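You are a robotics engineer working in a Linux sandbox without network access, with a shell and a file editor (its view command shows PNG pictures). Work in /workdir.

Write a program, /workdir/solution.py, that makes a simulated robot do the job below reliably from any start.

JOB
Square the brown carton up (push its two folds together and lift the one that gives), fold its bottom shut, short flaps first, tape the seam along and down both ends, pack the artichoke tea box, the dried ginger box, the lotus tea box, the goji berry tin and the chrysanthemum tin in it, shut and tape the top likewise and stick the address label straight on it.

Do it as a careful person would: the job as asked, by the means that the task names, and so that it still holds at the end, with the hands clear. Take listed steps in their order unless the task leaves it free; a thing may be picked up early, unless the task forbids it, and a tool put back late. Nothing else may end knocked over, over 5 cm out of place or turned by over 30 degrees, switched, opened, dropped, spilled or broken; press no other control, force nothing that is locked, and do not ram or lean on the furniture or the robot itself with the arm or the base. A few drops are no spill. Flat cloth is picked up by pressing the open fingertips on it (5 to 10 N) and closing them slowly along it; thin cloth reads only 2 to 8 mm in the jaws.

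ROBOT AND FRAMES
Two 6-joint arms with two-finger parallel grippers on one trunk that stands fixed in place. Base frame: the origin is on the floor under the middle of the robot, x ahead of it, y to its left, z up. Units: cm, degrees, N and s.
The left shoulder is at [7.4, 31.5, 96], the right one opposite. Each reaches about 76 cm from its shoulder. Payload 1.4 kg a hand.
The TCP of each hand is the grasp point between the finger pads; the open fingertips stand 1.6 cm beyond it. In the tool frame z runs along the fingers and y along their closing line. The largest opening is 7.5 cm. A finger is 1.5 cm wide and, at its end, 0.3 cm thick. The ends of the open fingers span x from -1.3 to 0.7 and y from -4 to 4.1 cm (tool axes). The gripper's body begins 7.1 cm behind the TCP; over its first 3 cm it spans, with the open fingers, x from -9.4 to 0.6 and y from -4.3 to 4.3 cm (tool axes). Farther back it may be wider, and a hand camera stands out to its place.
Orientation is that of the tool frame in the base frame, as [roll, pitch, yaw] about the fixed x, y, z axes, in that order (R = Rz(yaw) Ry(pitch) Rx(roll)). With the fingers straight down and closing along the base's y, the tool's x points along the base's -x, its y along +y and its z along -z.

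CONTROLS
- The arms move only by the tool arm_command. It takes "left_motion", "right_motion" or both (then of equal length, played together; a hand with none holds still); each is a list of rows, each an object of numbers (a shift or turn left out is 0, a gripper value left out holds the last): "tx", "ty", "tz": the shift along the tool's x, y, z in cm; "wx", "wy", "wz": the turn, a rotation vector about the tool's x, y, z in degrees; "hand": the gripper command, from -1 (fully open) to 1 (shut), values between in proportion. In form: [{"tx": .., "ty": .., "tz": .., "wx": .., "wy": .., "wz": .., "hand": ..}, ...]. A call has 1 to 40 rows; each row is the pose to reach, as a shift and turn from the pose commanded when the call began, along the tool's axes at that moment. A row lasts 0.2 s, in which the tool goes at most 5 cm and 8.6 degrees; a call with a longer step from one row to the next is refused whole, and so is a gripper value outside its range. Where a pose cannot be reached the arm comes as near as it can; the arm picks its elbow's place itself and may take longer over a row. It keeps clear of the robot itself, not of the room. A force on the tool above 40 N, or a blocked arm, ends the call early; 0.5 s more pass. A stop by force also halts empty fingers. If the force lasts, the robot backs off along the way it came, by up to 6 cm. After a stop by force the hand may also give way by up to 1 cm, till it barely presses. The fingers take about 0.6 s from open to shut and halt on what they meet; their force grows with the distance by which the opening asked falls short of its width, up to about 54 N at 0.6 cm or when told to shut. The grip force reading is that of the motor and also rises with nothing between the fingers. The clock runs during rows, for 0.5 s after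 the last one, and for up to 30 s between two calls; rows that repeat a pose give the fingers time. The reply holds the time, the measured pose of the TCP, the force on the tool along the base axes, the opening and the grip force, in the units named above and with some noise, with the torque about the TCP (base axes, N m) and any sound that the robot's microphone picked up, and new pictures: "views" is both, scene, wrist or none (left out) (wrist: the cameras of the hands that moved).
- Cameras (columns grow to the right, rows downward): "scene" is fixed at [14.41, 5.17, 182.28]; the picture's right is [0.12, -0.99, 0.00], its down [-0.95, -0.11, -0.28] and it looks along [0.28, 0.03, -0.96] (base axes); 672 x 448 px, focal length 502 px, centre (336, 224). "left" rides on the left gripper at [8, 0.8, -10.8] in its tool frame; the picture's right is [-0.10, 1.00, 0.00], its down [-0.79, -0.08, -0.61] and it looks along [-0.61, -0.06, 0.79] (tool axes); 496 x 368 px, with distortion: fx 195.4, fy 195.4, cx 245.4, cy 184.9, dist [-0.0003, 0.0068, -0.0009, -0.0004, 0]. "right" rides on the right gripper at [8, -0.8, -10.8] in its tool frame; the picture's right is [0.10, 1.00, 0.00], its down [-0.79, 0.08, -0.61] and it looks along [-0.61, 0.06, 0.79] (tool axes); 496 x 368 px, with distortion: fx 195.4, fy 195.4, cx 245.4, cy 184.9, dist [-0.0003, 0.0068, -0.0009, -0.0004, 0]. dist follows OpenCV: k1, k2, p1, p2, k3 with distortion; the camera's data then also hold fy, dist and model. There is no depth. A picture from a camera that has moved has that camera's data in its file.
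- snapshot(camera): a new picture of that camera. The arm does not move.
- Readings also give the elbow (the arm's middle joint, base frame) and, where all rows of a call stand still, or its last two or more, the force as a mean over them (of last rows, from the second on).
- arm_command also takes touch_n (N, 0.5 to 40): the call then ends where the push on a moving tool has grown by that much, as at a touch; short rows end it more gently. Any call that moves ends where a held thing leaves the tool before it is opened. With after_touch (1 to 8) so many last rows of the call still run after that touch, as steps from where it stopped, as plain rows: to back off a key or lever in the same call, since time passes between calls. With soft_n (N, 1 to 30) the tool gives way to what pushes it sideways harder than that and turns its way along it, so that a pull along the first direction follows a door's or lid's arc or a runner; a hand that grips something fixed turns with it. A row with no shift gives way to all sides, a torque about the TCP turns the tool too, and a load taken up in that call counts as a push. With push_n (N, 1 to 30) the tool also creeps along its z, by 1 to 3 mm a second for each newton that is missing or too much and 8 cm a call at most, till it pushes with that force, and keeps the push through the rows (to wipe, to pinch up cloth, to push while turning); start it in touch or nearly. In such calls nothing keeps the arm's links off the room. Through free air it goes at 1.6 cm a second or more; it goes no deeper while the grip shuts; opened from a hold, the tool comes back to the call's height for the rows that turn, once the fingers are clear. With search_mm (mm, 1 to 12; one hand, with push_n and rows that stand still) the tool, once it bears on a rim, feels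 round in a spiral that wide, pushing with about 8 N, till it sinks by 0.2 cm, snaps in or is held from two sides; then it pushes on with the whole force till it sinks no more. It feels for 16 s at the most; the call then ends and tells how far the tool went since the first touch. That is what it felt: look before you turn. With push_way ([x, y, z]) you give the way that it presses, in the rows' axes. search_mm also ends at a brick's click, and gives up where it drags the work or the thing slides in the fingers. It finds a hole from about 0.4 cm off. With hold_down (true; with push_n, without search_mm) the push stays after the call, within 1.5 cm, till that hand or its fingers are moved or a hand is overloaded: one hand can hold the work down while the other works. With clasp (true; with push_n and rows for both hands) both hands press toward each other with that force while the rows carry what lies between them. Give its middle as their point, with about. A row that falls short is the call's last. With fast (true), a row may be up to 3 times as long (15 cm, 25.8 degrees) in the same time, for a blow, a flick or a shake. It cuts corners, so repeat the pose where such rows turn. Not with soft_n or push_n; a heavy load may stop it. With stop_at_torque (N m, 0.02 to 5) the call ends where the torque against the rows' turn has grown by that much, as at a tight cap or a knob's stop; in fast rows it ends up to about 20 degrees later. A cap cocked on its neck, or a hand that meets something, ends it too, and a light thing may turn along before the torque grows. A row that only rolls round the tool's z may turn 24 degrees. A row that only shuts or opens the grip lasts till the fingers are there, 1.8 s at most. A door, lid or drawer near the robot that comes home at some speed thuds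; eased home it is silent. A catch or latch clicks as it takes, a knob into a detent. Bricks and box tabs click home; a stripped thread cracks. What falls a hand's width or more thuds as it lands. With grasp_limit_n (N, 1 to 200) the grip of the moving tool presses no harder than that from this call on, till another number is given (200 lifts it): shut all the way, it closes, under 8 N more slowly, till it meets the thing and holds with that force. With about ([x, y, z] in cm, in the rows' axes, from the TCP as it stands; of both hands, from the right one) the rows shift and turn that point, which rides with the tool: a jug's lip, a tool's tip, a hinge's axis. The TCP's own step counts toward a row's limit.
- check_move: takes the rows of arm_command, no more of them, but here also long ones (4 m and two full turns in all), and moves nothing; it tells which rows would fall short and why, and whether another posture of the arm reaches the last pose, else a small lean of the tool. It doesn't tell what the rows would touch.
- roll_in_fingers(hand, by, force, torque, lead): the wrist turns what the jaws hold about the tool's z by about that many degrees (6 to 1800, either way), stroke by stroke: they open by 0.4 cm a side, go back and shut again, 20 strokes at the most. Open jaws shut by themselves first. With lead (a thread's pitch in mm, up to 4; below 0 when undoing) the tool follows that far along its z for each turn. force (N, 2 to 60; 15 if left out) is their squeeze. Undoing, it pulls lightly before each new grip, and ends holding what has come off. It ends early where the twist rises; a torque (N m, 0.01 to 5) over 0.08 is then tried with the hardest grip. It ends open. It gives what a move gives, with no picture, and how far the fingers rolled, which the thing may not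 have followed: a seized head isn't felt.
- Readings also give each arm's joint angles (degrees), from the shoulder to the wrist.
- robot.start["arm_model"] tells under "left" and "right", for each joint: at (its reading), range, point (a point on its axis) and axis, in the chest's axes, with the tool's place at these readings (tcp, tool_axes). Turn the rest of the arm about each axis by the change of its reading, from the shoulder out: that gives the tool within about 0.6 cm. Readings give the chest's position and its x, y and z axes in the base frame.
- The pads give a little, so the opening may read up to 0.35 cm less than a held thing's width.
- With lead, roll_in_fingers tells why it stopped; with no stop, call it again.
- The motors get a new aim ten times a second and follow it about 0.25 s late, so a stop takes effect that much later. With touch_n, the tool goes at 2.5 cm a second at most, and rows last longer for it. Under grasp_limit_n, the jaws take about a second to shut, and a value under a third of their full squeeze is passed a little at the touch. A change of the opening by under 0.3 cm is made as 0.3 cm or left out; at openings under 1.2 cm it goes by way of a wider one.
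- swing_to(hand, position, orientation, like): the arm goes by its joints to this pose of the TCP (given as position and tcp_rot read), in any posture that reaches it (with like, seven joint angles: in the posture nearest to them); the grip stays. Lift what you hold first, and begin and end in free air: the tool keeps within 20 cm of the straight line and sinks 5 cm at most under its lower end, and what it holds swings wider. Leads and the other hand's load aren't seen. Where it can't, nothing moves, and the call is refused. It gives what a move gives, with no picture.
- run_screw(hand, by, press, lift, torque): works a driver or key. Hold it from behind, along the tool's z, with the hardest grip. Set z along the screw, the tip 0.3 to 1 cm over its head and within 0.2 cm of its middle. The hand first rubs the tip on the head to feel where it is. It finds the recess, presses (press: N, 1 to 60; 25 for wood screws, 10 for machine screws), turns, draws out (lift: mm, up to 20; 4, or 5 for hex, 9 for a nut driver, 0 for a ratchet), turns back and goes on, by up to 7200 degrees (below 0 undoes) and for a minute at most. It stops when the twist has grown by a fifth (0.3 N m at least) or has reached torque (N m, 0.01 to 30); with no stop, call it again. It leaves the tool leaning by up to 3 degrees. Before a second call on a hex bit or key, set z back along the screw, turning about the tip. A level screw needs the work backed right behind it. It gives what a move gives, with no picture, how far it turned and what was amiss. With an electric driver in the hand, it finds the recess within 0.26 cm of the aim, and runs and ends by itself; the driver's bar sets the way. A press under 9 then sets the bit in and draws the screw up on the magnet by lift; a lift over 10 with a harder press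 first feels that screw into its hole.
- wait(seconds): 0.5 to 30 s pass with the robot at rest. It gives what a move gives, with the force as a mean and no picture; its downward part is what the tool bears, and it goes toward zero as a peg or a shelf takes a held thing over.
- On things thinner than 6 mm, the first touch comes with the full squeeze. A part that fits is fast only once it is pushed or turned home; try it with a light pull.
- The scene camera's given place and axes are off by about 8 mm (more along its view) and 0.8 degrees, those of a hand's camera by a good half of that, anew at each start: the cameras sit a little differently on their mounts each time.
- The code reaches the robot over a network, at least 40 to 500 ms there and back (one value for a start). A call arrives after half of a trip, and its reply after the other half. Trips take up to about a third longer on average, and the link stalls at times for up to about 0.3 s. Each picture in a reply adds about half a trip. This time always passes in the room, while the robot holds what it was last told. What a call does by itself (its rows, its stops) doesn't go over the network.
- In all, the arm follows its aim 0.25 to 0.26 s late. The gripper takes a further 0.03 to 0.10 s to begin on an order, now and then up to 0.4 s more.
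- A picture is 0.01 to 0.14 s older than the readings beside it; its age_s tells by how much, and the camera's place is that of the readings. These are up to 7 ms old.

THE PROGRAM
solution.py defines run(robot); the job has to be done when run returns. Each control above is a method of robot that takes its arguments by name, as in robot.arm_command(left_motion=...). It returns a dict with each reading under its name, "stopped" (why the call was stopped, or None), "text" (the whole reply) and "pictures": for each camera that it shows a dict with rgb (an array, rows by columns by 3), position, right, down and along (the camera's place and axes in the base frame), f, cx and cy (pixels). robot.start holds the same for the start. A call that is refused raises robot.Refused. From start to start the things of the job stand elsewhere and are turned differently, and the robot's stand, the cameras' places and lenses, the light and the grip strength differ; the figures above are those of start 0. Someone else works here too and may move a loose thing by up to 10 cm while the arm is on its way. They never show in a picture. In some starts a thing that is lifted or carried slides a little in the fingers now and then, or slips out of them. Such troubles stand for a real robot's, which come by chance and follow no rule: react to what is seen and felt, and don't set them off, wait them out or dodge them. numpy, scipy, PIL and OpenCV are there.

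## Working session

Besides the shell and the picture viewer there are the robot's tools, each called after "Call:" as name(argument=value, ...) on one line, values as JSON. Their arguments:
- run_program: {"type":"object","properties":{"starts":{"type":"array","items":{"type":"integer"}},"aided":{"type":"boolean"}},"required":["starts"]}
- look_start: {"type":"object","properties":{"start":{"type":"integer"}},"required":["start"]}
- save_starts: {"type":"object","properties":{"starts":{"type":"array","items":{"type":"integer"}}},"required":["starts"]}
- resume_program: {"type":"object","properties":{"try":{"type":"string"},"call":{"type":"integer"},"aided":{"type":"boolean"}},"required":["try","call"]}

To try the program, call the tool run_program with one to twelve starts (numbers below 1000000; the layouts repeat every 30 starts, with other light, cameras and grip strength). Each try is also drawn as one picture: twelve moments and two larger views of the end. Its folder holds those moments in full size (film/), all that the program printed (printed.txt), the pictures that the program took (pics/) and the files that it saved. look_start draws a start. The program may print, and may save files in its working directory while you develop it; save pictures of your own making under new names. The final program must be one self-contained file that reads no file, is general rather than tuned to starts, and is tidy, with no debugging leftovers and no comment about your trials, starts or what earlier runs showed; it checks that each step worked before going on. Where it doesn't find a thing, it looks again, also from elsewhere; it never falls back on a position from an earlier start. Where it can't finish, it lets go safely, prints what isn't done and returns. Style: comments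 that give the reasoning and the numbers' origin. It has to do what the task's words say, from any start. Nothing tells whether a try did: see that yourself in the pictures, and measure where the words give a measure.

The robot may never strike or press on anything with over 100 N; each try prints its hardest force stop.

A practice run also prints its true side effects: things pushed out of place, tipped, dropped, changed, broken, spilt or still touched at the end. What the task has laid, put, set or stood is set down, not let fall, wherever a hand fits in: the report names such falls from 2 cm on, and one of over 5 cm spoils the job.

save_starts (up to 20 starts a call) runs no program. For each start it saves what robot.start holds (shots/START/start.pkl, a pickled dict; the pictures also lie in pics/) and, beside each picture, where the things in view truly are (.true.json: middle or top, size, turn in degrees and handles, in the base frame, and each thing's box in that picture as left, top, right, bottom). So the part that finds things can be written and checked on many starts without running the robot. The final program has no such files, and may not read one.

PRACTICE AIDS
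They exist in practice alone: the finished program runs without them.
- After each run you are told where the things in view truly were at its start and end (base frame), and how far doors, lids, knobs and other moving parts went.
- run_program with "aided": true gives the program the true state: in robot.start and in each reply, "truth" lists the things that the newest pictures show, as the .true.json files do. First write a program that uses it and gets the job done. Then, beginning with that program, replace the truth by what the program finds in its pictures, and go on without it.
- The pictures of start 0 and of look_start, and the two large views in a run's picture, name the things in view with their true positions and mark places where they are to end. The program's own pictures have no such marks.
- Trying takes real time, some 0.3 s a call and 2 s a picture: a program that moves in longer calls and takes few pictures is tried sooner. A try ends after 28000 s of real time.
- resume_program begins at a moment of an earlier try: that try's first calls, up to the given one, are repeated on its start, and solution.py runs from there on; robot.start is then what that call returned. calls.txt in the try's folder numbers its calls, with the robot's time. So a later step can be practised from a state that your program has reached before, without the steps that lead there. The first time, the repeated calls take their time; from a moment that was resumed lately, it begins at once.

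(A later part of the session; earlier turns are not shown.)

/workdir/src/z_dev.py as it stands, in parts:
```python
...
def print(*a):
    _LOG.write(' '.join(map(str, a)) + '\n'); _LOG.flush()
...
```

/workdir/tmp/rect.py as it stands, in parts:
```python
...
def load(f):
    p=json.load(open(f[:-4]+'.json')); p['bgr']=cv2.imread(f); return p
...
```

```bash
cd /workdir; cat exp/c1.py exp/e11.py exp/e7.py; cat tmp/res.py tmp/fake.py tmp/kin.py
```

```text
HOME = dict(left=Pose([28, 40, 100], tool(0, 20)), right=Pose([28, -40, 100], tool(0, 20)))
FAKE = lambda x: hasattr(type(x.robot), 'mark')
def theta(x):
    v = [180 - t['now'] if n == 'back wall' else t['now'] for n, t in x.new.items() if n.endswith(' wall') and 'now' in t]
    return v[0] if v else -1
def spot(px, py, yaw, z=74): return Pose([px, py, z], turn(yaw * Z))
def body(x, hint=0):
    """true frame of the tube: origin centre, x bottom->top, y long side, z front->back wall"""
    if FAKE(x): return None
    for c in ('scene', 'left', 'right'):
        x.snap(c)
        if 'brown carton' in x.new: break
    t = x.T['brown carton']; ey = turn((t['yaw'] + 180) * Z) @ X; ex = np.cross(ey, Z)
    a = min((t['tilt'], -t['tilt']), key=lambda a: abs(wrap(a - hint)))
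    R = np.column_stack([ex, ey, Z]) @ turn(a * Y)
    print('   body', f1(vec(*t['centre']) + R @ Z * 7.675), 'yaw %.0f' % heading(ex), x.carton(), '' if 'brown carton' in x.new else 'STALE')
    return Pose(vec(*t['centre']) + R @ Z * 7.675, R)
def where(x, guess, hint=0):
    if FAKE(x): return guess
    B = body(x, hint); return Pose([*B.p[:2], 74], turn((heading(B.R @ Y) - 90) * Z))
def drag(x, n):
    x.travel(opening=dict(left=0, right=0), **HOME)
    way = [spot(*w) @ Pose(7.5 * Y) for w in ((46.8, -6.5, 0), (39.5, -6.5, 0), (39.5, -11, -10), (44, -9.5, -30))[:n]]
    L = lambda K, z=0: K @ tip_at(vec(0, 7, .85 + z), tool(0, 15, -15)); R = lambda K, z=0: K @ tip_at(vec(0, -19, 1.2 + z), tool(20, 15, 15))
    K = way[0]; x.travel(left=L(K, 8), right=R(K, 8)); x.move(left=L(K, -.5), right=R(K, -.7), speed=8)
    x.move(left=[L(K).pushing(-4 * Z) for K in way], right=[R(K).pushing(-3 * Z) for K in way], speed=8, spin=15)
    K = way[-1]; x.move(left=[L(K, -.3), L(K, 10)], right=[R(K, -.3), R(K, 10)]); return where(x, K)
def erect(x, K, K2, top, hold):
    RL, RR = tool(0, 0, -30), tool(0, 0, 30)
    A = vec(0, 11.26, .15); C = vec(0, -26.74, .42); loc = lambda s: K.inv() @ x.tip(s)
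    L = lambda P, f=0, d=0, K=K: (K @ tip_at(P, RL)).pushing(K.R @ vec(0, -f, -d))
    R = lambda P, f=0, d=0, K=K: (K @ tip_at(P, RR)).pushing(K.R @ vec(0, f, -d))
    x.move(left=L(A + Y + 2.5 * Z), right=R(C - Y + 2.5 * Z), speed=15, opening=dict(left=0, right=1.1), rest=2)
    x.move(left=L(A + Y - .9 * Z), right=R(C - Y - .9 * Z), speed=5)
    if not FAKE(x): A[2], C[2] = loc('left')[2], loc('right')[2]
    x.move(left=[L(A, 3, 2), L(A, 6, 2)], right=[R(C, 3, 2), R(C, 6)], speed=5)
    A, C = loc('left'), loc('right'); span = A[1] - C[1]; x.show('touch', more='%s %s' % (f1(A), f1(C)))
    arc = lambda th: C + 15 * vec(0, cos(2) - cos(th), sin(th) - sin(2))
    def rp(th, f, d): return f * cos(math.degrees(math.atan2(15 * sin(th), 22 + 15 * cos(th)))), d + f * 15 * sin(th) / math.hypot(15 * sin(th), 22 + 15 * cos(th))
    for f in (10, 14, 17, 20):
        x.move(left=L(A, f, 2), right=R(arc(10), f), speed=6, rest=2); x.show('f%d' % f, more='th %.0f span %.2f' % (theta(x), span - (loc('left') - loc('right'))[1]))
        if theta(x) > 6: break
    for th, f in ((20, 11), (35, 8), (55, 6), (75, 5.5), (90, 5.5)):
        h, v = rp(th, f, 1.5); x.move(left=L(A, h, 2), right=R(arc(th), h, v), speed=8)
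        x.show('th%d' % th, more='th %.0f dl %s dr %s' % (theta(x), f1(loc('left') - A), f1(loc('right') - arc(th))))
    x.move(left=L(A, h + 1, 1, K2), right=R(arc(90), h - 1, v, K2), speed=6, spin=10); K = K2
    x.show('shift', more='dl %s dr %s %s' % (f1(loc('left') - A), f1(loc('right') - arc(90)), x.carton()))
    pol = lambda th, ft, fr: (ft * sin(th) + fr * cos(th), fr * sin(th) - ft * cos(th))
    x.move(left=L(A, 2, 1, K), right=R(arc(100), *pol(100, 2.5, 7), K), speed=6); x.show('th100', more=x.carton())
    x.move(left=[L(A + [0, 1, 1], K=K), L(A + [0, 4, 9], K=K)], speed=12); x.travel(left=Pose([27, 27, 98], tool(-55, 25)))
    for th, fr in ((112, 5), (125, 4), (top, 3.5)):
        x.move(right=R(arc(th), *pol(th, 2.5, fr), K), speed=8); x.show('th%d' % th, ['right'], more='dr %s %s' % (f1(loc('right') - arc(th)), x.carton()))
    x.snap('scene')
    if hold: x.call('wait', seconds=hold)
    x.move(right=[R(arc(th), 0, d, K) for th, d in ((125, 3), (112, 2), (100, 1.5), (90, 1))], speed=8); x.show('back', ['right'], x.carton())
    x.move(right=R(arc(90) + [0, -4, 4], K=K)); x.show('free', ['right'], x.carton())
    return K
def clasp_pose(side, B, g, b, cam, f=0, out=0, d=0):
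    sg = 1 if side == 'left' else -1
    R = frame(-sg * Y * cos(b) - vec(-cos(g), 0, sin(g)) * sin(b), vec(sin(g), 0, cos(g)) * sg * cam)
    return (B @ tip_at(sg * (11.35 + .6 * sin(b) + out) * Y, R)).pushing(-sg * f * B.R @ Y - d * Z)
def stand_up(x, E0, E1, back, hint):
    def hold(E, phi, psi, r=4.5, tilt=None):
        H = turn(phi * Y) @ vec(-back, 0, 15.52); t = psi if tilt is None else tilt
        return E @ tip_at(H + r * vec(-cos(psi), 0, sin(psi)), frame(vec(cos(t), 0, -sin(t)) * cos(30) + Y * sin(30), -vec(sin(t), 0, cos(t))))
    x.travel(opening=dict(right=5), right=hold(E0, 0, 0, 10.5, 30) + 2 * Z); x.move(right=hold(E0, 0, 0, 4.3, 30), speed=8)
    x.move(right=hold(E0, 0, 15, 4.3, 30), opening=dict(right=2), speed=8); x.move(right=hold(E0, 0, 30), opening=dict(right=0), rest=3); x.show('pinch', ['right'], x.carton())
    top = math.degrees(math.atan2(back, 15.52)); A = E1 @ Pose(-2 * X)
    for t in (.33, .66, 1):
        x.move(right=hold(E0.toward(A, t), top * t, 30 + 57 * t), speed=10); x.show('up%.1f' % t, ['right'], x.carton())
    x.move(right=hold(E1, top + 9, 87) + 3 * Z, speed=8, rest=3); x.show('hang', ['right']); body(x, hint - 30)
    for phi in np.linspace(top + 15, 90, 3):
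        x.move(right=hold(E1, phi, 87).pushing(-1.5 * Z), speed=8); x.show('phi%.0f' % phi, ['right'], x.carton())
    x.move(right=hold(E1, 90, 87), opening=dict(right=2.5), rest=3); x.move(right=hold(E1, 90, 87, 10), speed=10); x.show('free', ['right'])
def fold(x, S, kind, goals, hold):
    """S: frame on the rim's middle"""
    if kind == 'short': out = dict(left=Y, right=-Y); H = {s: 11.17 * out[s] - .35 * Z for s in SIDES}; f = dict.fromkeys(SIDES, 4.); r0 = 5.8; R = lambda s, a: tool(0, 18, -out[s][1] * (25 - a / 9))
    else: out = dict(left=-X, right=X); H = {s: 7.67 * out[s] for s in SIDES}; f = dict.fromkeys(SIDES, 6.); r0 = 6.2; R = lambda s, a: tool(35, 40, -30) if s == 'left' else tool(90, 45, 15)
    e = lambda s, a: -out[s] * sin(a) + Z * cos(a); n = lambda s, a: out[s] * cos(a) + Z * sin(a)
    def P(s, a, f=0, off=0, r=None):
        r = r or r0 - (1.4 if kind == 'long' else .65) * a ** 2 / 8100
        return (S @ tip_at(H[s] + r * e(s, a) + (.5 + off) * n(s, a), R(s, a))).pushing(S.R @ (-f * n(s, a)))
    def state(s):
        d = S.inv() @ x.tip(s) - H[s]; r = math.hypot(d @ out[s], d @ Z)
        return math.degrees(math.atan2(-d @ out[s], d @ Z) + .5 / r), r
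    if kind == 'short':
        x.move(right=x.goal['right'] + S.R @ Y * -15); x.travel(opening=dict(left=0, right=0), **{s: P(s, 0, off=4) for s in SIDES})
    else:
        y = S.R @ Y; x.move(left=[P('left', 0, 0, -4, 10) + 10 * y, P('left', 0, 0, 2, 9.5) + 6 * y], right=[P('right', 0, 0, -6, 10) + -14 * y, P('right', 0, 0, 2, 9) + -12 * y])
    x.move(**{s: P(s, 0, off=1.5) for s in SIDES}); x.move(**{s: P(s, 0, off=-.3) for s in SIDES}, speed=5)
    for a in goals:
        for attempt in range(3):
            x.move(**{s: P(s, a, f[s]) for s in SIDES}, speed=7)
            lag = {s: math.radians(a - state(s)[0]) * state(s)[1] for s in SIDES}
            print(x.n, kind, a, *['%s f%.1f a%.0f r%.1f F%.0f' % (s[0], f[s], *state(s), norm(x.reply[s + '_wrist_force'])) for s in SIDES], x.carton().replace('bw=90 ', '').replace('lw=90 ', '').replace('rw=90', ''))
            if FAKE(x): break
            for s in SIDES: f[s] = np.clip(f[s] + lag[s], 2, 12)
            if max(lag.values()) < 1: break
        else:
            if a < 100: x.move(**{s: P(s, 0, off=2) for s in SIDES}); return False
    for t in hold:
        x.move(**{s: P(s, a, f[s]) for s in SIDES}, speed=7); x.call('wait', seconds=t); body(x, 90)
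        x.move(**{s: [P(s, a - 25, f[s] / 2), P(s, a - 50), P(s, a - 55, off=1.5)] for s in SIDES}, speed=8); body(x, 90)
        if t != hold[-1]: x.move(**{s: [P(s, a - 50), P(s, a - 25, f[s] / 2)] for s in SIDES}, speed=8)
    x.move(**{s: P(s, a - 55, off=7 if kind == 'short' else 4) for s in SIDES}, speed=10); return True
def main(robot):
    x = Dev(robot); K = where(x, spot(41, -4.4, -27), 90)
    fold(x, K + 17.6 * Z, 'short', (12, 35, 60, 85, 110, 125, 140), (3, 20)); K = where(x, K, 90)
    fold(x, K + 17.6 * Z, 'long', (12, 30, 50, 70, 90), (2, 20)); K = where(x, K, 90)
    x.travel(**HOME); body(x, 90)
HOME = dict(left=Pose([28, 40, 100], tool(0, 20)), right=Pose([28, -40, 100], tool(0, 20)))
def theta(x):
    v = [180 - t['now'] if n == 'back wall' else t['now'] for n, t in x.new.items() if n.endswith(' wall') and 'now' in t]
    return v[0] if v else -1
def squaring(x, tries):
    x.T.setdefault('brown carton', dict(centre=[46.8, 1, 74.2], yaw=-90, tilt=0)); x.travel(opening=dict(left=0, right=0), **HOME); x.snap('scene')
    for k, (lr, lg, rr, rg, lift) in enumerate(tries):
        c = vec(*x.T['brown carton']['centre'][:2], 74); Q = turn((x.T['brown carton']['yaw'] + 90) * Z); ey = Q @ Y; yaw = heading(Q @ X)
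        RL, RR = tool(yaw, 0, -lr), tool(yaw, 0, rr)
        # the tip point: inner tip edge at the fold, outer tip edge on the table
        A = c + ey * (11 + (0.3 + lg / 2) * cos(lr)) + Z * (0.3 + lg / 2) * sin(lr)
        C = c - ey * (26 + (0.3 + rg / 2) * cos(rr)) + Z * (0.3 + rg / 2) * abs(sin(rr))
        L = lambda P, f=0, d=0: tip_at(P, RL).pushing(-f * ey - d * Z)
        R = lambda P, f=0, d=0: tip_at(P, RR).pushing(f * ey - d * Z)
        if k == 0: x.travel(left=L(A + 1.2 * ey + 10 * Z), right=R(C - 1.2 * ey + 10 * Z))
        x.move(left=L(A + 1.0 * ey + 1.5 * Z), right=R(C - 1.0 * ey + 1.5 * Z), speed=15, opening=dict(left=lg, right=rg), rest=2)
        x.move(left=L(A + 1.0 * ey, 0, 5), right=R(C - 1.0 * ey, 0, 5), speed=5)
        print('TRY', (lr, lg, rr, rg, lift), f1(x.tip('left') - A), f1(x.tip('right') - C), x.width('left'), x.width('right'))
        A[2], C[2] = x.tip('left')[2], x.tip('right')[2]
        x.move(left=L(A, 3, 3), right=R(C, 3, 1), speed=4); x.move(left=L(A, 6, 3), right=R(C, 6, 0), speed=6)
        o = ' '; 
        for f in (7, 10, 13, 16, 20, 24):
            x.move(left=L(A, f, 3), right=R(C + lift * Z, f), speed=6, rest=2)
            o += '%d:%.1f/%.1f ' % (f, theta(x), x.tip('right')[2] - C[2])
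            if theta(x) > 6 or norm(x.tip('left') - x.tip('right')) < 35: break
        x.show('f%d' % f, more=o)
        if theta(x) > 6 and k >= len(tries) - 2: return c, ey, A, C, L, yaw
        x.move(left=[L(A, 4, 3), L(A, 0, 2)], right=[R(C, 4), R(C)], speed=8)
        x.move(left=L(A + ey + 2 * Z), right=R(C - ey + 2 * Z), speed=10)
def erect(x, c, ey, A, C, L, yaw):
    B = c - 11 * ey + 0.35 * Z
    arc = lambda th, r=15.3: r * (-cos(th) * ey + sin(th) * Z)
    R = lambda P, f, rho: tip_at(P, tool(yaw, 0, rho)).pushing(f)
    ref = x.tip('right') - (B + arc(theta(x))); print('ref', ref)
    for th in (25, 45, 65, 85):
        x.move(left=L(A, 4, 3), right=R(B + arc(th) - .3 * Z, 4 * unit(A - B - arc(th)), -th / 3), speed=8); x.show('th%d' % th, more=x.carton())
    sh = -8 * ey; B = B + sh; A = A + sh
    x.move(left=L(A, 4, 1), right=R(B + arc(85) - .3 * Z, 4 * unit(A - B - arc(85)), -28), speed=5); x.show('shift', more=x.carton())
    x.move(left=L(A, 3, 1), right=R(B + arc(92) - .3 * Z, 3 * ey - 9 * Z, -35), speed=5); x.show('press', more=x.carton()); x.snap('scene')
    x.move(left=[L(A + 2 * ey + 2 * Z), L(A + 4 * ey + 14 * Z)], speed=15); x.travel(left=look_pose('left', vec(28, 22, 100), (45, -8, 80), Z)); x.show('alone', more=x.carton()); x.snap('left')
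    for top in (115, 135, 150):
        for th in range(top - 20, top + 1, 10):
            x.move(right=R(B + arc(th) - .3 * Z, 2 * ey - 8 * Z, -35), speed=6); x.show('th%d' % th, ['right'], more=x.carton())
        x.snap('left')
    for th in (130, 110, 100, 90, 80):
        x.move(right=R(B + arc(th, 16.5), 0 * Z, -35), speed=6); x.show('back%d' % th, ['right'], more=x.carton())
    x.move(right=x.goal['right'] + 8 * Z); x.show('free', ['right'], x.carton()); x.call('wait', seconds=5); x.show('free', ['right'], x.carton()); x.snap('left', 'scene')
HAND = Pose([-18.5, 3.1, -1], frame([sin(10), 0, -cos(10)], -Y))
def gun_truth(x):
    t = x.T['red tape gun']; return x.thing('red tape gun')
def EG(x, trials):
    x.travel(right=HOME['right'], left=Pose([30, 40, 98], tool(45, 10))); x.snap('scene')
    t = x.T['red tape gun']; G0 = Pose(t['centre'], turn(t['yaw'] * Z)) @ Pose([14.1, -4.9, 0])
    x.travel(left=G0 @ HAND + 9 * Z, opening=dict(left=5)); x.move(left=G0 @ HAND, speed=8); x.grip('left', 0)
    x.load['left'] = (4.9 * Z, HAND.inv() @ vec(-15.5, 3.8, 0)); x.move(left=G0 @ HAND + 14 * Z, speed=8); x.show('lift', ['left'], gun_truth(x))
    psi = 60; d = vec(cos(psi), sin(psi), 0); n = np.cross(Z, d); roller = HAND.inv().p
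    def G(P, lean, f=0):
        uu = -Z * cos(lean) - d * sin(lean); return (Pose(P, np.column_stack([uu, np.cross(n, uu), n])) @ HAND).pushing(-f * Z, roller)
    x.travel(left=G(vec(45, -10, 84), 10), right=look_pose('right', vec(32, -42, 92), (45, -8, 86), Z))
    for (P, lean, f, s) in trials:
        P = vec(*P, 76.45); print('TRIAL', P, lean, f, s)
        x.move(left=G(P + 4 * Z, lean), speed=12, spin=30); x.show('over', ['left'])
        x.move(left=G(P, lean, f), speed=5, rest=3); x.show('press', ['left'], gun_truth(x))
        x.move(left=G(P + s * d, lean, f), speed=4); x.show('draw', ['left'], x.carton())
        x.move(left=G(P + s * d + 5 * Z, lean), speed=5); x.show('up', ['left'], x.carton()); x.snap('right', 'scene')
    x.snap('scene')
def main(robot):
    x = Dev(robot); V = variant(robot)
    if V == 0: EG(x, [((43, -14), -20, 8, 7), ((43, -10), 0, 18, 7), ((40, -12), 40, 8, 7), ((46, -6), 0, 8, -7)])
    elif V == 2: EG(x, [((45, -8), -34, 8, 7), ((47, -6), -42, 8, 7), ((40, -12), 60, 8, 7)])
    else:
        r = squaring(x, {3: [(35, 0, 35, 0.9, 2), (25, 0, 0, 0, 2), (45, 0, 0, 0, 2), (0, 0, 35, 0.9, 2), (35, 0, 20, 1.9, 2), (35, 0, 0, 0, 2), (25, 0, 10, 0, 2)],
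                         5: [(35, 0, 0, 0, 1), (35, 0, 0, 0, 3), (35, 0, 10, 0, 2), (20, 0.5, 0, 0, 2), (35, 0, 35, 0.9, 2), (35, 0, 0, 0, 2), (25, 0, 10, 0, 2)]}[V])
        if r: erect(x, *r)
import sys,json,pickle,re,os,numpy as np
run,call=sys.argv[1],int(sys.argv[2])
D=[json.loads(l) for l in open('/workdir/runs/%s/dat.jsonl'%run)]; d=[d for d in D if d['n']<=call][-1]; ld=[d for d in D if d['n']<=call and 'load' in d]
n=int(re.search(r'start(\d+)',run).group(1)); n=n if os.path.exists('/workdir/shots/%d'%n) else n%30
s=pickle.load(open('/workdir/shots/%d/start.pkl'%n,'rb'))
print('RESUME =',repr(json.loads(json.dumps(dict(n=call,cmd=d['cmd'],load=ld[-1]['load'] if ld else {},start={k:s[k] for k in('arm_model','chest position')}),default=lambda a:a.tolist()))))
print('aims from call',d['n'],file=sys.stderr)
"""offline stand-in: python tmp/fake.py START [draw tags]: kinematics + clearance only"""
import sys,pickle,json,os,importlib.util,numpy as np,cv2
os.makedirs('/workdir/tmp/fk',exist_ok=True); os.chdir('/workdir/tmp/fk')
sp=importlib.util.spec_from_file_location('sol','/workdir/solution.py'); S=importlib.util.module_from_spec(sp); sp.loader.exec_module(S)
from scipy.spatial.transform import Rotation
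S.STIFFNESS=S.STIFFNESS*1e4
OBST=dict(feeder=([60.3,-31.5,77.75],[6,6,3.75]),label=([57.7,-31.5,81.5],[5.7,3.8,.05]),goods=([57.8,26.7,76.4],[9.9,8.7,2.4]),roll=([40.4,25.3,76.9],[5.2,5.2,2.9]),nose=([35.3,17,76.9],[2.2,3.4,2.9]),handle=([37.5,38,76.9],[1.2,6.5,1.5]))
def box(a,b): return np.array([[x,y,z] for x in(a[0],b[0]) for y in(a[1],b[1]) for z in(a[2],b[2])],float)
def parts(w):
    h=w/2; P=[]
    for s in(1,-1): P.append(np.array([[x,s*(h+t),1.6] for x in(-1.0,.6) for t in(0,.3)]+[[x,s*(h+t),-6.6] for x in(-7,.8) for t in(0,1.8)]))
    P+=[box((-9.4,-4.3,-10.1),(.6,4.3,-7.1)),box((-7.5,-3,-19.5),(-1.4,3,-10))]
    P.append(box((-2.1,-2.1,-2.4),(2.1,2.1,0))@np.array([[0,1,0],[-.79,0,-.61],[-.61,0,.79]])+[8,0,-10.8]); P.append(box((0,-1,-13.5),(8,1,-12)))
    return P
def dense(P):
    return np.vstack([P]+[(P[:,None]*t+P[None]*(1-t)).reshape(-1,3) for t in(.25,.5)])
class Refused(Exception): pass
class Fake:
    Refused=Refused
    def __init__(s,n):
        s.start=pickle.load(open('/workdir/shots/%d/start.pkl'%n,'rb')); s.start['truth']=sum([json.load(open('/workdir/shots/%d/pics/000_scene.true.json'%k))['things'] for k in(29,27)],[])
        s.K={h:S.Chain(s.start,h) for h in S.SIDES}; s.q={h:np.array(s.start[h+'_joint angles'])[S.JOINTS] for h in S.SIDES}; s.w={h:7.5 for h in S.SIDES}; s.t=0; s.n=0; s.ims=[]; s.extra=[]; s.nogun=False; s.tags=sys.argv[2:]
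    def body(s,h):
        T,P,A=s.K[h].links(s.q[h]); W=T@np.array([-4.45,0,-16.6])
        return [T@p for p in parts(s.w[h])],[(P[1],P[2],4.5),(P[2],P[3],4.5),(P[3],W,4.5)]
    def balls(s,h):
        G,C=s.body(h); g=np.unique(np.vstack([dense(p) for p in G]).round(1),axis=0)
        return np.vstack([np.c_[g,np.zeros(len(g))]]+[[np.r_[a+(b-a)*t,r] for t in np.linspace(0,1,7)] for a,b,r in C])
    def check(s,W):
        B={h:s.balls(h) for h in S.SIDES}
        for h,b in B.items():
            on=b[:,0]>29; W[h+' table']=min(W.get(h+' table',99),(b[on,2]-b[on,3]-74).min()+2.6 if on.any() else 99)
            b2=b[np.linalg.norm(b[:,:2]-s.K[h].points[0][:2],axis=1)>12]
            W[h+' plate']=min(W.get(h+' plate',99),(np.linalg.norm(np.maximum(abs(b2[:,:3]-[4.5,0,87])-[12,42,2.5],0),axis=1)-b2[:,3]).min())
            m=(b[:,1]<16)&(b[:,1]>-30)&(b[:,2]<108); W[h+' board']=min(W.get(h+' board',99),(68+(b[m,2]-74)*.3-b[m,0]-b[m,3]).min() if m.any() else 99)
            for nm,(c,e) in OBST.items():
                if nm in('roll','nose','handle') and s.nogun: continue
                d=abs(b[:,:3]-c)-e; W[h+' '+nm]=min(W.get(h+' '+nm,99),(np.linalg.norm(np.maximum(d,0),axis=1)+np.minimum(d.max(1),0)-b[:,3]).min()+1.3)
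            W[h+' joint']=min(W.get(h+' joint',99),s.K[h].margin(s.q[h])-1)
        a,b=B['left'],B['right']; from scipy.spatial.distance import cdist
        W['arms']=min(W.get('arms',99),(cdist(a[:,:3],b[:,:3])-a[:,3:]-b[:,3]).min()-1)
    def reply(s,text='',stopped=None):
        r=dict(s.start,text=text,stopped=stopped,clock=s.t)
        for h in S.SIDES:
            T=s.K[h].pose(s.q[h]); r[h+'_position']=T.p.tolist(); r[h+'_tcp_rot']=Rotation.from_matrix(T.R).as_euler('xyz',degrees=True).tolist(); r[h+'_joint angles']=np.insert(s.q[h],2,0).tolist(); r[h+'_width']=s.w[h]
        return r
    def snapshot(s,camera): s.n+=1; return s.reply()
    def wait(s,seconds): s.n+=1; s.t+=seconds; return s.reply()
    def arm_command(s,left_motion=None,right_motion=None,touch_n=None,**kw):
        s.n+=1; M={h:m for h,m in(('left',left_motion),('right',right_motion)) if m}; T0={h:s.K[h].pose(s.q[h]) for h in M}; last=dict(T0); W={}; text=''; stop=None
        for i in range(len(next(iter(M.values())))):
            for h in M:
                r=M[h][i]; T=T0[h]@S.Pose([r['tx'],r['ty'],r['tz']],S.turn([r['wx'],r['wy'],r['wz']])); d,a=last[h].gap(T); last[h]=T
                if d>5 or a>8.6: raise Refused('long row %s %.1f %.1f'%(h,d,a))
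                if touch_n and (T@S.TIP)[2]<74: T=T+[0,0,74-(T@S.TIP)[2]]; stop='touch'
                q,e=s.K[h].track(T,s.q[h])
                if abs(q-s.q[h]).max()>25: text+='%s jump %s\n'%(h,(q-s.q[h]).round())
                s.q[h]=q
                if e>.1 and 'out of reach' not in text: text+='%s hand out of reach row %d %.1f q%s\n'%(h,i,e,q.round())
                if 'hand' in r: s.w[h]=max((1-r['hand'])*3.75,2.2 if len(M[h])==3 and r['tx']==r['tz']==0 else 0)
            s.t+=.2; s.check(W)
            if stop: break
        s.t+=.8; off=lambda k: 2.6 if 'table' in k else 1.3 if k.split()[-1] in OBST else 0; bad=' '.join('%s=%.1f'%(k,v-off(k)) for k,v in W.items() if v<2)
        return s.reply(text+('CLEAR '+bad if bad else ''),stop)
    def mark(s,tag):
        if tag not in s.tags: return
        im=np.full((440,1300,3),255,np.uint8); k=4.4
        views=[lambda P:np.c_[250-P[:,1]*k,400-P[:,0]*k],lambda P:np.c_[740-P[:,1]*k,400-(P[:,2]-60)*k],lambda P:np.c_[960+P[:,0]*k,400-(P[:,2]-60)*k]]
        for v in views:
            def hull(P,c): cv2.polylines(im,[cv2.convexHull(np.int32(v(np.array(P,float))))],True,c,1,cv2.LINE_AA)
            for B in (box((30,-45,72),(75,48,74)),box((-7,-42,85),(16.5,42,89)),box((54,-37.5,74),(66,-25.5,81.5)),box((48,16,74),(68,37,78.8))): hull(B,(170,170,170))
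            for P in s.extra: hull(P,(0,130,200))
            for h,c in(('left',(200,0,0)),('right',(0,0,200))):
                G,C=s.body(h)
                for P in G: hull(P,c)
                for a,b,r in C: hull([e+r*np.array(d)/np.linalg.norm(d) for e in(a,b) for d in np.ndindex(3,3,3) for d in[np.array(d)-1] if d.any()],c)
        cv2.putText(im,'%d %s'%(s.n,tag),(5,15),0,.5,(0,0,0)); s.ims.append(im)
if __name__=='__main__':
    for n in sys.argv[1].split(','):
        f=Fake(int(n)); S._LOG.seek(0); S._LOG.truncate()
        try: S.run(f)
        finally:
            L=open('log.txt').read().split('\n'); print('==',n,'t=%.0f'%f.t,'calls',f.n); o=[];
            import re; last=set()
            for i,a in enumerate(L):
                if a.startswith('   >>') and ('CLEAR' in a or 'reach' in a or 'jump' in a):
                    k=set(re.findall(r'[a-z ]+=|reach|jump',a.replace('CLEAR','.').replace('touch','')))
                    if k-last: print(a[3:150],'<'+next((b for b in L[i:] if b[:1].isdigit()),'')[:14]+'>')
                    last=k
            if f.ims: cv2.imwrite('/workdir/tmp/a.png',np.vstack(f.ims[:6]))
import pickle,numpy as np,itertools
exec(open('/workdir/src/a_geom.py').read())
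_s=pickle.load(open('/workdir/shots/29/start.pkl','rb')); CH={h:Chain(_s,h) for h in SIDES}
def box(a,b): return np.array([[x,y,z] for x in(a[0],b[0]) for y in(a[1],b[1]) for z in(a[2],b[2])],float)
def parts(w):
    h=w/2; P=[]
    for s in(1,-1): P.append(np.array([[x,s*(h+t),1.6] for x in(-1.0,.6) for t in(0,.3)]+[[x,s*(h+t),-6.6] for x in(-7,.8) for t in(0,1.8)]))
    P+=[box((-9.4,-4.3,-10.1),(.6,4.3,-7.1)),box((-7.5,-3,-19.5),(-1.4,3,-10))]
    P.append(box((-2.1,-2.1,-2.4),(2.1,2.1,0))@np.array([[0,1,0],[-.79,0,-.61],[-.61,0,.79]])+[8,0,-10.8]); P.append(box((0,-1,-13.5),(8,1,-12)))
    return P
def dense(P): return np.unique(np.vstack([P]+[(P[:,None]*t+P[None]*(1-t)).reshape(-1,3) for t in(.25,.5)]).round(1),axis=0)
_H={}
def balls(h,q,w=0,skip=2.5):
    if (w,skip) not in _H: g=np.vstack([dense(p) for p in parts(w)]); _H[w,skip]=g[g[:,2]<1.6-skip]
    T,P,A=CH[h].links(q); W=T@np.array([-4.45,0,-16.6]); g=T@_H[w,skip]
    return np.vstack([np.c_[g,np.zeros(len(g))]]+[[np.r_[a+(b-a)*t,r] for t in np.linspace(0,1,7)[k:]] for a,b,r,k in [(P[1],P[2],4.5,3),(P[2],P[3],4.5,0),(P[3],W,4.,0)]])
def dist(b,pose,e):
    d=abs(pose.inv()@b[:,:3])-e; return (np.linalg.norm(np.maximum(d,0),axis=1)+np.minimum(d.max(1),0)-b[:,3]).min()
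def scene(dx=0,dy=0,gun=True):
    o=dict(feeder=([60.3,-31.5,77.75],[6,6,3.75]),label=([56,-31.5,81.5],[5.7,5,.3]),goods=([57.8,26.7,76.4],[9.9,8.7,2.4]),table=([60,0,72],[30,50,2]))
    if gun: o.update(roll=([40.4,25.3,76.9],[5.2,5.2,2.9]),nose=([35.3,17,76.9],[2.2,3.4,2.9]),handle=([37.5,38,76.9],[1.2,6.5,1.5]))
    o={k:(Pose(vec(*c)+[dx,dy,0]),vec(*e)) for k,(c,e) in o.items()}
    R=turn(17*Y); o['board']=(Pose(vec(68+dx,-6.7+dy,74)+R@vec(1,0,16),R),vec(1,21.5,16)); o['plate']=(Pose([4.5,0,87]),vec(12,42,2.5))
    return o
def path(h,poses,obst,w=0,extra=None):
    q,e=CH[h].solve(poses[0]); m=99; worst=(99,''); Q=[]
    for i,p in enumerate(poses):
        q,e=CH[h].track(p,q); Q.append(q)
        if e>.1: return -e,(-9,'reach%d'%i),Q
        m=min(m,CH[h].margin(q)); b=balls(h,q,w)
        for k,(P,E) in list(obst.items())+(list(extra(i).items()) if extra else []): worst=min(worst,(round(dist(b,P,E),1),k))
    return m,worst,Q
```

```bash
cd /workdir; ls runs; ls runs/007_start29/pics runs/010_start29/pics | grep png | tr '\n' ' '; cat runs/010_start29/log.txt | head -60; python3 - <<'E'
import json
d=json.load(open('shots/29/pics/000_scene.true.json'))
for t in d['things']:
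    print({k:v for k,v in t.items()})
print([k for k in d])
E
```

```text
003_start0
004_start29
005_start12
005_start26
005_start27
005_start29
006_start12
006_start26
006_start27
006_start29
007_start12
007_start26
007_start27
007_start29
009_start119
009_start149
009_start179
009_start209
009_start239
009_start269
009_start29
009_start299
009_start329
009_start359
009_start59
009_start89
010_start119
010_start149
010_start179
010_start29
010_start59
010_start89
011_start119
011_start179
011_start29
011_start89
012_start119
012_start29
012_start89
013_start119
013_start29
013_start89
014_start119
014_start29
014_start89
015_start89
016_start89
017_start89
018_start89
000_left.png 000_right.png 000_scene.png 002_left.png 007_scene.png 012_scene.png 013_right.png 017_right.png 021_scene.png 022_right.png 024_right.png 026_right.png 029_right.png 031_right.png 033_scene.png 034_right.png 000_left.png 000_right.png 000_scene.png 004_right.png 011_right.png 025_right.png 038_right.png 048_right.png 050_right.png 058_right.png 059_scene.png 061_right.png 064_right.png 066_right.png 068_right.png 070_right.png 073_right.png 074_scene.png GRIP 0 -0.2 -19.5
6 grip |l (37.5 34.4 75.3) e0.2 F[-2 0 3] w2.19 (39.8 29.0 76.9) y-88 t1 z(74.0 79.9) (37.7 38.3 76.9)
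7 lift |l (36.7 34.7 76.1) e1.3 F[3 3 -6] w2.19 (39.0 29.3 77.4) y-88 t3 z(73.9 80.9) (36.9 38.6 77.7)
8 lift |l (36.7 34.8 79.1) e1.3 F[0 1 -6] w2.19 (39.1 29.4 80.4) y-88 t3 z(76.8 83.9) (37.0 38.7 80.7)
10 lift |l (36.8 34.8 83.1) e1.2 F[2 0 -6] w2.19 (39.2 29.4 84.4) y-88 t3 z(80.8 88.0) (37.1 38.7 84.7)
11 wait |l (36.8 34.8 83.1) e1.2 F[0 0 -5] w2.19 (39.2 29.4 84.4) y-88 t3 z(80.8 88.0) (37.1 38.7 84.8)[0.12, 0.06, -4.85]
GRIP 0 -1 -23.5
17 grip |l (37.5 38.4 74.4) e0.1 F[-1 0 0] w2.19 (40.2 29.3 76.9) y-86 t0 z(74.0 79.8) (37.8 38.5 76.9)
18 lift |l (36.8 38.8 75.2) e1.3 F[0 1 -5] w2.19 (39.7 29.6 77.3) y-86 t3 z(73.6 80.9) (37.3 38.8 77.6)
19 lift |l (36.9 38.9 78.3) e1.3 F[-2 0 -7] w2.19 (39.7 29.8 80.1) y-86 t3 z(76.3 84.0) (37.3 39.0 80.6)
21 lift |l (36.8 38.7 82.5) e1.1 F[-1 1 -6] w2.19 (39.4 30.1 80.0) y-86 t13 z(73.5 86.5) (37.1 39.1 82.1)
22 wait |l (36.8 38.9 82.4) e1.2 F[0 0 -3] w2.19 (39.4 30.1 80.0) y-86 t13 z(73.4 86.5) (37.1 39.1 82.1)[-0.2, -0.02, -3.54]
GRIP 0 -1 -19.5
28 grip |l (38.2 33.5 74.6) e0.4 F[0 1 2] w2.19 (40.8 28.4 76.9) y-85 t0 z(74.0 79.8) (38.2 37.5 76.9)
29 lift |l (37.2 34.0 75.4) e1.3 F[0 0 -5] w2.19 (39.9 28.9 77.3) y-84 t3 z(73.5 81.0) (37.3 38.0 77.7)
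30 lift |l (37.2 34.1 78.2) e1.4 F[0 0 -5] w2.19 (39.9 29.0 80.1) y-84 t4 z(76.2 84.0) (37.3 38.2 80.6)
32 lift |l (37.4 34.1 82.2) e1.3 F[0 1 -7] w2.19 (40.0 29.1 84.1) y-84 t4 z(80.1 88.0) (37.4 38.2 84.6)
33 wait |l (37.4 34.2 82.2) e1.3 F[0 0 -5] w2.19 (40.0 29.1 84.1) y-84 t4 z(80.1 88.0) (37.4 38.2 84.6)[0.04, 0.06, -4.65]
35 over |l (45.7 -8.9 99.9) e4.2 F[1 -1 -3] w2.19 (42.3 -10.0 93.8) y-148 t83 z(77.2 110.4) (45.0 -7.3 102.5)
38 pin |l (45.7 -8.8 99.8) e4.2 F[0 0 -4] w2.19 |r (48.1 -18.0 75.0) e4.1 F[-5 -2 16] (42.2 -10.0 93.8) y-148 t83 z(77.2 110.4) (45.0 -7.3 102.5)
   >> 39 stopped in row 8 (left hand): the force on the tool changed by as much as was as
39 touch |l (45.7 -9.0 97.3) e0.0 F[0 0 -1] w2.19 (42.4 -10.2 91.4) y-144 t84 z(74.9 108.0) (45.1 -7.4 100.1)
41 draw |l (46.1 -9.4 97.2) e6.2 F[0 0 3] w2.19 (43.3 -11.1 91.4) y-122 t89 z(75.0 107.9) (45.4 -7.6 100.0) C (46.8 1.0 74.4) y-90 t1 bw=178 rw=2
42 draw |l (47.2 -7.6 97.1) e6.3 F[1 -2 3] w2.19 (44.1 -9.6 91.5) y-122 t90 z(75.0 108.0) (46.4 -5.8 99.9) C (46.8 1.0 74.2) y-90 t0 bw=178 rw=2
43 draw |l (48.7 -5.0 97.0) e6.2 F[0 -2 4] w2.19 (45.5 -7.1 91.5) y-122 t90 z(75.0 108.0) (47.9 -3.3 99.9) C (46.8 1.0 74.2) y-90 t0 bw=178 rw=2
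44 draw |l (50.3 -2.3 97.0) e6.1 F[1 -3 4] w2.19 (47.1 -4.4 91.5) y-123 t89 z(74.9 108.1) (49.5 -0.6 99.8) C (46.8 1.0 74.2) y-90 t0 bw=178 rw=2
45 draw |l (52.0 0.6 96.9) e5.9 F[0 -1 5] w2.19 (48.8 -1.5 91.5) y-123 t89 z(74.9 108.0) (51.2 2.4 99.8) C (46.8 1.0 74.2) y-90 t0 bw=178 rw=2
48 up |l (52.7 3.0 97.1) e3.5 F[-2 1 -5] w2.19 (49.1 1.3 91.3) y-139 t84 z(74.6 108.0) (52.0 4.6 99.8)
50 tip-15 |l (48.0 -4.5 95.6) e3.9 F[-4 3 -2] w2.19 (45.9 -3.2 88.7) y84 t83 z(72.1 105.4) (46.5 -4.4 98.1)
52 tip-35 |l (46.2 -7.7 91.8) e3.9 F[-3 4 -2] w2.19 (45.3 -4.6 85.2) y68 t83 z(68.8 101.6) (44.2 -8.5 93.8)
54 tip-50 |l (46.1 -8.2 90.1) e3.1 F[-1 2 -2] w2.19 (46.2 -4.1 84.0) y62 t84 z(69.0 99.0) (43.7 -9.5 91.4)
56 tip-50 |l (48.2 -4.8 90.2) e3.9 F[0 -2 -5] w2.19 (47.9 -0.8 84.1) y64 t83 z(69.0 99.2) (45.6 -6.2 91.5)
58 tip-30 |l (51.9 1.7 100.4) e4.8 F[2 -3 -8] w2.19 (50.2 4.0 93.7) y74 t82 z(76.9 110.4) (49.9 0.9 102.6)
['brown carton', 'artichoke tea box', 'inside', 'dried ginger box', 'lotus tea box', 'goji berry tin', 'chrysanthemum tin', 'address label', 'right bottom flap', 'back bottom flap', 'label feeder', 'red tape gun', 'back wall', 'water cooler cool paddle', 'water cooler cold paddle', 'back top flap', 'herb order board', 'left bottom flap', 'front bottom flap', 'left wall', 'left top flap', 'front top flap', 'right wall', 'right top flap']
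{'name': 'brown carton', 'centre': [46.8, 1.0, 74.2], 'size': [22.0, 10.1, 0.4], 'yaw': -90.0, 'tilt': 0, 'foot_top_z': [74.0, 74.3]}
{'name': 'artichoke tea box', 'centre': [65.0, 31.5, 76.8], 'size': [7.8, 4.6, 4.0], 'yaw': -90.0, 'tilt': 0, 'foot_top_z': [74.8, 78.8], 'box': [271, 60, 313, 99]}
{'name': 'brown carton inside', 'top': [42.3, 1.0, 81.8], 'size': [20.8, 13.8], 'yaw': -90.0}
{'name': 'dried ginger box', 'centre': [57.6, 31.5, 76.8], 'size': [7.8, 4.6, 4.0], 'yaw': -90.0, 'tilt': 0, 'foot_top_z': [74.8, 78.8], 'box': [256, 89, 299, 128]}
{'name': 'lotus tea box', 'centre': [50.2, 31.5, 76.8], 'size': [7.8, 4.6, 4.0], 'yaw': -90.0, 'tilt': 0, 'foot_top_z': [74.8, 78.8], 'box': [241, 119, 285, 157]}
{'name': 'goji berry tin', 'centre': [62.8, 20.7, 76.8], 'size': [5.3, 5.3, 4.0], 'yaw': -90.0, 'tilt': 0, 'foot_top_z': [74.8, 78.8], 'box': [321, 92, 345, 122]}
{'name': 'chrysanthemum tin', 'centre': [52.8, 20.7, 76.8], 'size': [5.3, 5.3, 4.0], 'yaw': -90.0, 'tilt': 0, 'foot_top_z': [74.8, 78.8], 'box': [301, 132, 327, 162]}
{'name': 'address label', 'centre': [57.7, -31.5, 81.5], 'size': [7.6, 11.4, 0.0], 'yaw': -90.0, 'tilt': 0, 'foot_top_z': [81.4, 81.6], 'box': [534, 186, 588, 252]}
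{'name': 'brown carton right bottom flap', 'centre': [38.3, -17.5, 74.4], 'handles': [[35.3, -15.1, 74.4]], 'moves': 'turns', 'axis': [0.0, 1.0, -0.03], 'pivot': [42.1, -17.5, 74.4], 'now': -0.0, 'shut_open': [90.0, 0.0]}
{'name': 'brown carton back bottom flap', 'centre': [37.9, -14.0, 75.1], 'handles': [[34.9, -17.6, 75.1]], 'moves': 'turns', 'axis': [0.0, -1.0, 0.0], 'pivot': [41.7, -14.0, 75.1], 'now': 0.0, 'shut_open': [90.0, 0.0], 'box': [383, 240, 492, 314]}
{'name': 'label feeder', 'centre': [60.3, -31.5, 77.7], 'size': [12.0, 11.8, 7.5], 'yaw': -90.0, 'tilt': 0, 'foot_top_z': [74.0, 81.5], 'box': [517, 170, 602, 245]}
{'name': 'red tape gun', 'centre': [39.3, 29.0, 76.9], 'size': [30.7, 12.5, 5.8], 'yaw': -90.0, 'tilt': 0, 'foot_top_z': [74.0, 79.8], 'handles': [[37.6, 38.4, 76.9]], 'box': [180, 161, 310, 243]}
{'name': 'brown carton back wall', 'centre': [46.8, -14.0, 75.1], 'moves': 'turns', 'axis': [-1.0, 0.0, 0.0], 'pivot': [46.8, -25.0, 74.9], 'now': 178.0, 'shut_open': [90.0, 0.0], 'box': [395, 196, 511, 281]}
{'name': 'water cooler cool paddle', 'centre': [64.3, 59.5, 80.1], 'handles': [[64.1, 59.5, 78.7]], 'moves': 'turns', 'axis': [0.0, -1.0, 0.0], 'pivot': [64.6, 59.5, 83.6], 'now': -0.0, 'shut_open': [0.0, 22.0]}
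{'name': 'water cooler cold paddle', 'centre': [64.3, 70.5, 80.1], 'handles': [[64.1, 70.5, 78.7]], 'moves': 'turns', 'axis': [0.0, -1.0, 0.0], 'pivot': [64.6, 70.5, 83.6], 'now': -0.0, 'shut_open': [0.0, 22.0]}
{'name': 'brown carton back top flap', 'centre': [55.7, -14.0, 75.1], 'handles': [[58.7, -14.0, 75.1]], 'moves': 'turns', 'axis': [0.0, 1.0, 0.0], 'pivot': [51.9, -14.0, 75.1], 'now': 0.0, 'shut_open': [90.0, 0.0], 'box': [415, 165, 521, 236]}
['time_s', 'things']
```

```bash
cd /workdir; cat tmp/mo.py; python3 tmp/mo.py tmp/a.png 3 1 runs/007_start29/pics/0{13,17,22,24,26,29}_right.png
```

```text
import cv2, numpy as np, sys, os
# usage: mo.py out cols scale files...
out,cols,sc=sys.argv[1],int(sys.argv[2]),float(sys.argv[3])
ims=[]
for f in sys.argv[4:]:
    im=cv2.imread(f); 
    ims.append((im,os.path.basename(f)[:-4]))
h=int(max(i.shape[0] for i,_ in ims)*sc); w=int(max(i.shape[1] for i,_ in ims)*sc)
rows=(len(ims)+cols-1)//cols
M=np.zeros((rows*h,cols*w,3),np.uint8)
for k,(im,n) in enumerate(ims):
    im=cv2.resize(im,None,fx=sc,fy=sc,interpolation=cv2.INTER_AREA if sc<1 else cv2.INTER_CUBIC)[:h,:w]
    cv2.putText(im,n,(3,13),0,0.45,(0,255,255),1,cv2.LINE_AA)
    M[k//cols*h:k//cols*h+im.shape[0],k%cols*w:k%cols*w+im.shape[1]]=im
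cv2.imwrite(out,M)
```

View /workdir/tmp/a.png

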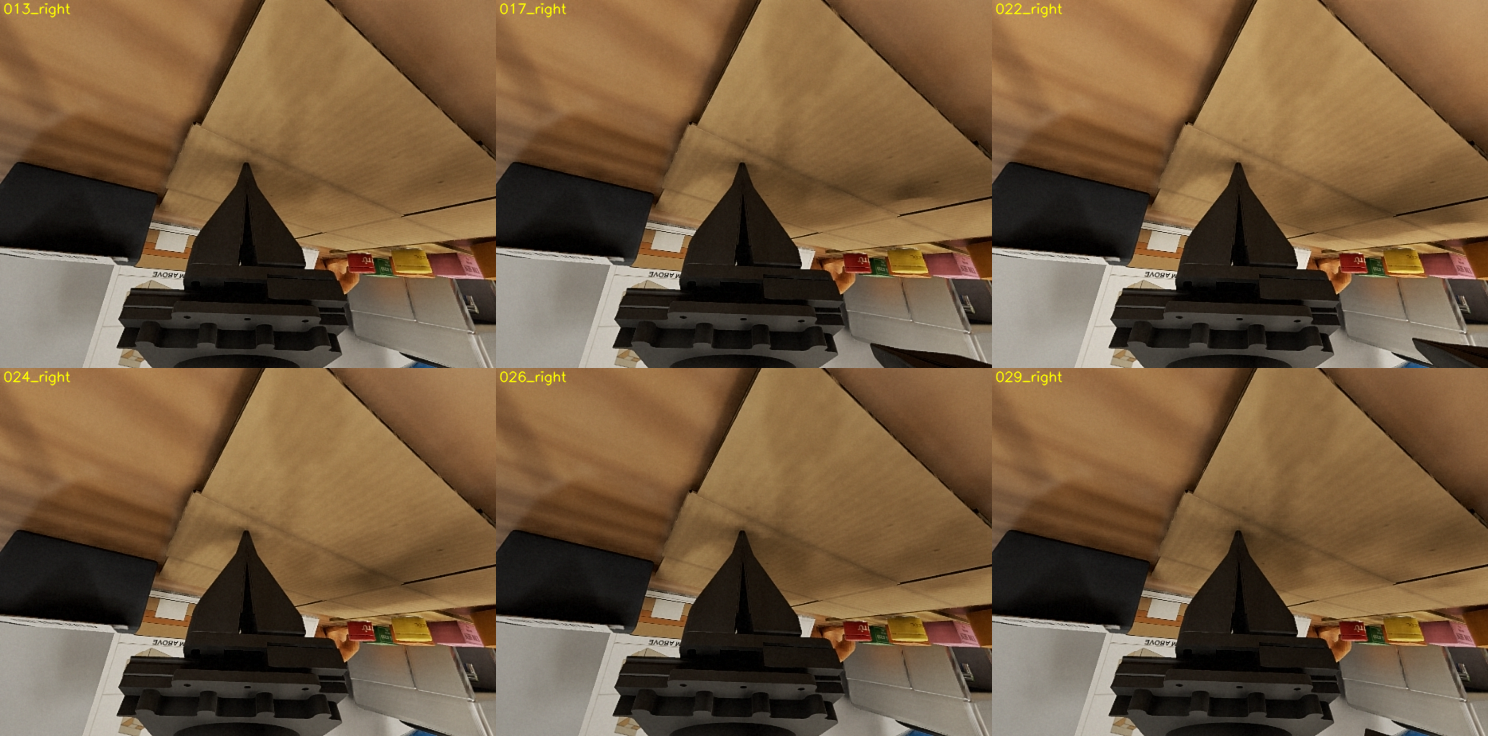

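```bash
cd /workdir; python3 tmp/mo.py tmp/a.png 5 0.45 runs/010_start29/pics/0{04,11,25,38,48,50,58,61,64,66,68,70,73}_right.png runs/007_start29/pics/002_left.png runs/007_start29/pics/034_right.png
```

```text
(no output)
```

View /workdir/tmp/a.png

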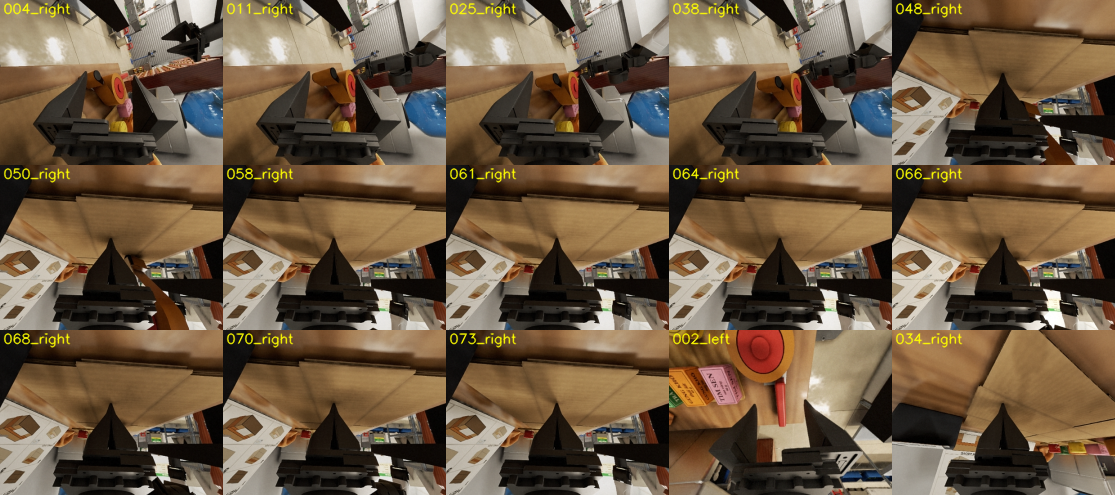

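```bash
cd /workdir; ls runs/010_start59/pics runs/011_start29/pics runs/011_start89/pics runs/004_start29/pics runs/003_start0/pics| grep png | tr '\n' ' '; python3 - <<'E'
import cv2,numpy as np
a=cv2.imread('runs/010_start29/pics/004_right.png')[130:290,150:330]
b=cv2.imread('runs/010_start29/pics/038_right.png')[130:290,150:330]
cv2.imwrite('tmp/a.png',cv2.resize(np.hstack([a,b]),None,fx=3,fy=3,interpolation=cv2.INTER_CUBIC))
E
```

```text
000_left.png 000_right.png 000_scene.png 002_left.png 004_left.png 005_left.png 009_left.png 011_left.png 013_left.png 015_left.png 018_left.png 020_right.png 022_right.png 024_right.png 027_right.png 029_scene.png 000_left.png 000_right.png 000_scene.png 004_left.png 005_right.png 006_scene.png 023_scene.png 026_scene.png 030_scene.png 032_right.png 037_scene.png 000_left.png 000_right.png 000_scene.png 004_right.png 011_right.png 025_right.png 039_right.png 049_right.png 051_right.png 059_right.png 060_scene.png 062_right.png 065_right.png 067_right.png 069_right.png 072_right.png 074_right.png 075_scene.png 000_left.png 000_right.png 000_scene.png 002_scene.png 016_right.png 017_scene.png 024_right.png 025_scene.png 032_right.png 033_scene.png 040_right.png 041_scene.png 042_scene.png 000_left.png 000_right.png 000_scene.png 002_scene.png 016_right.png 017_scene.png 024_right.png 025_scene.png 032_right.png 033_scene.png 034_scene.png 
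```

View /workdir/tmp/a.png

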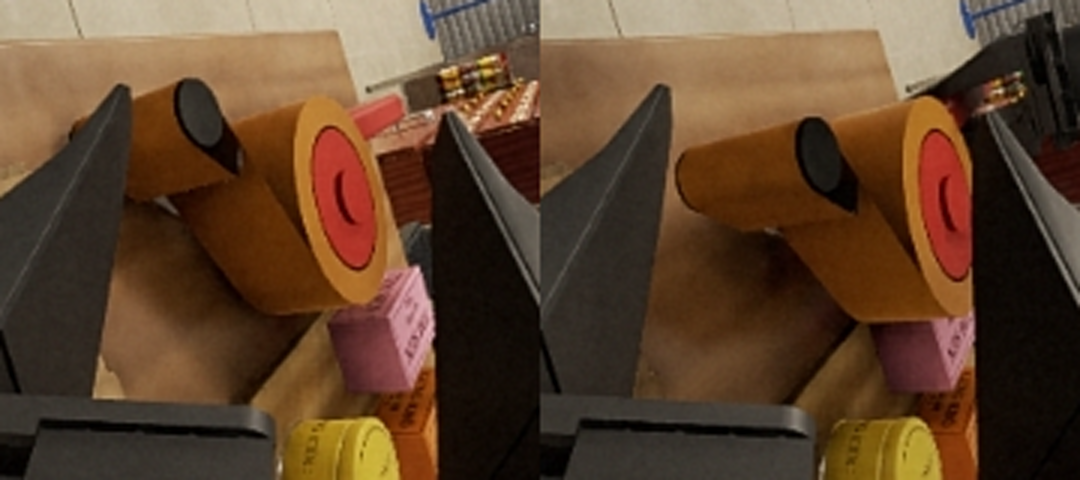

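```bash
cd /workdir; cat tmp/rect.py; ls runs/004_start29/pics | grep png | tr '\n' ' '; python3 tmp/mo.py tmp/a.png 5 0.45 $(ls runs/004_start29/pics/*.png | grep -v scene | head -20)
```

```text
import sys; sys.path.insert(0,'/workdir/src')
from x_base import *
def load(f):
    p=json.load(open(f[:-4]+'.json')); p['bgr']=cv2.imread(f); return p
def rect(p,z,x0,x1,y0,y1,s):
    X,Y=np.meshgrid(np.arange(x1,x0,-1/s),np.arange(y1,y0,-1/s),indexing='ij')
    P=np.stack([X,Y,np.full_like(X,z)],-1)-p['position']
    d=P@np.array(p['along']); u=P@np.array(p['right'])/d*p['f']+p['cx']; v=P@np.array(p['down'])/d*p['f']+p['cy']
    return cv2.remap(p['bgr'],u.astype('f4')-.5,v.astype('f4')-.5,cv2.INTER_CUBIC)
def grid(im,x1,y1,s,step=2):
    im=im.copy()
    for x in range(int(x1),int(x1-im.shape[0]/s),-1):
        if x%step==0: r=int((x1-x)*s); im[r,::3]=(255,255,0); cv2.putText(im,str(x),(0,r),0,.35,(0,255,255))
    for y in range(int(y1),int(y1-im.shape[1]/s),-1):
        if y%step==0: c=int((y1-y)*s); im[::3,c]=(255,255,0); cv2.putText(im,str(y),(c,10),0,.35,(0,255,255))
    return im
if __name__=='__main__':
    a=grid(rect(load('/workdir/shots/12/pics/000_scene.png'),79.7,31,48,11,47,30),48,47,30)
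    b=grid(rect(load('/workdir/runs/003_start0/pics/002_left.png'),79.7,31,48,16,52,30),48,47,30)
    cv2.imwrite('/workdir/tmp/a.png',np.vstack([a,b]))
000_left.png 000_right.png 000_scene.png 004_left.png 005_right.png 006_scene.png 023_scene.png 026_scene.png 030_scene.png 032_right.png 037_scene.png 
```

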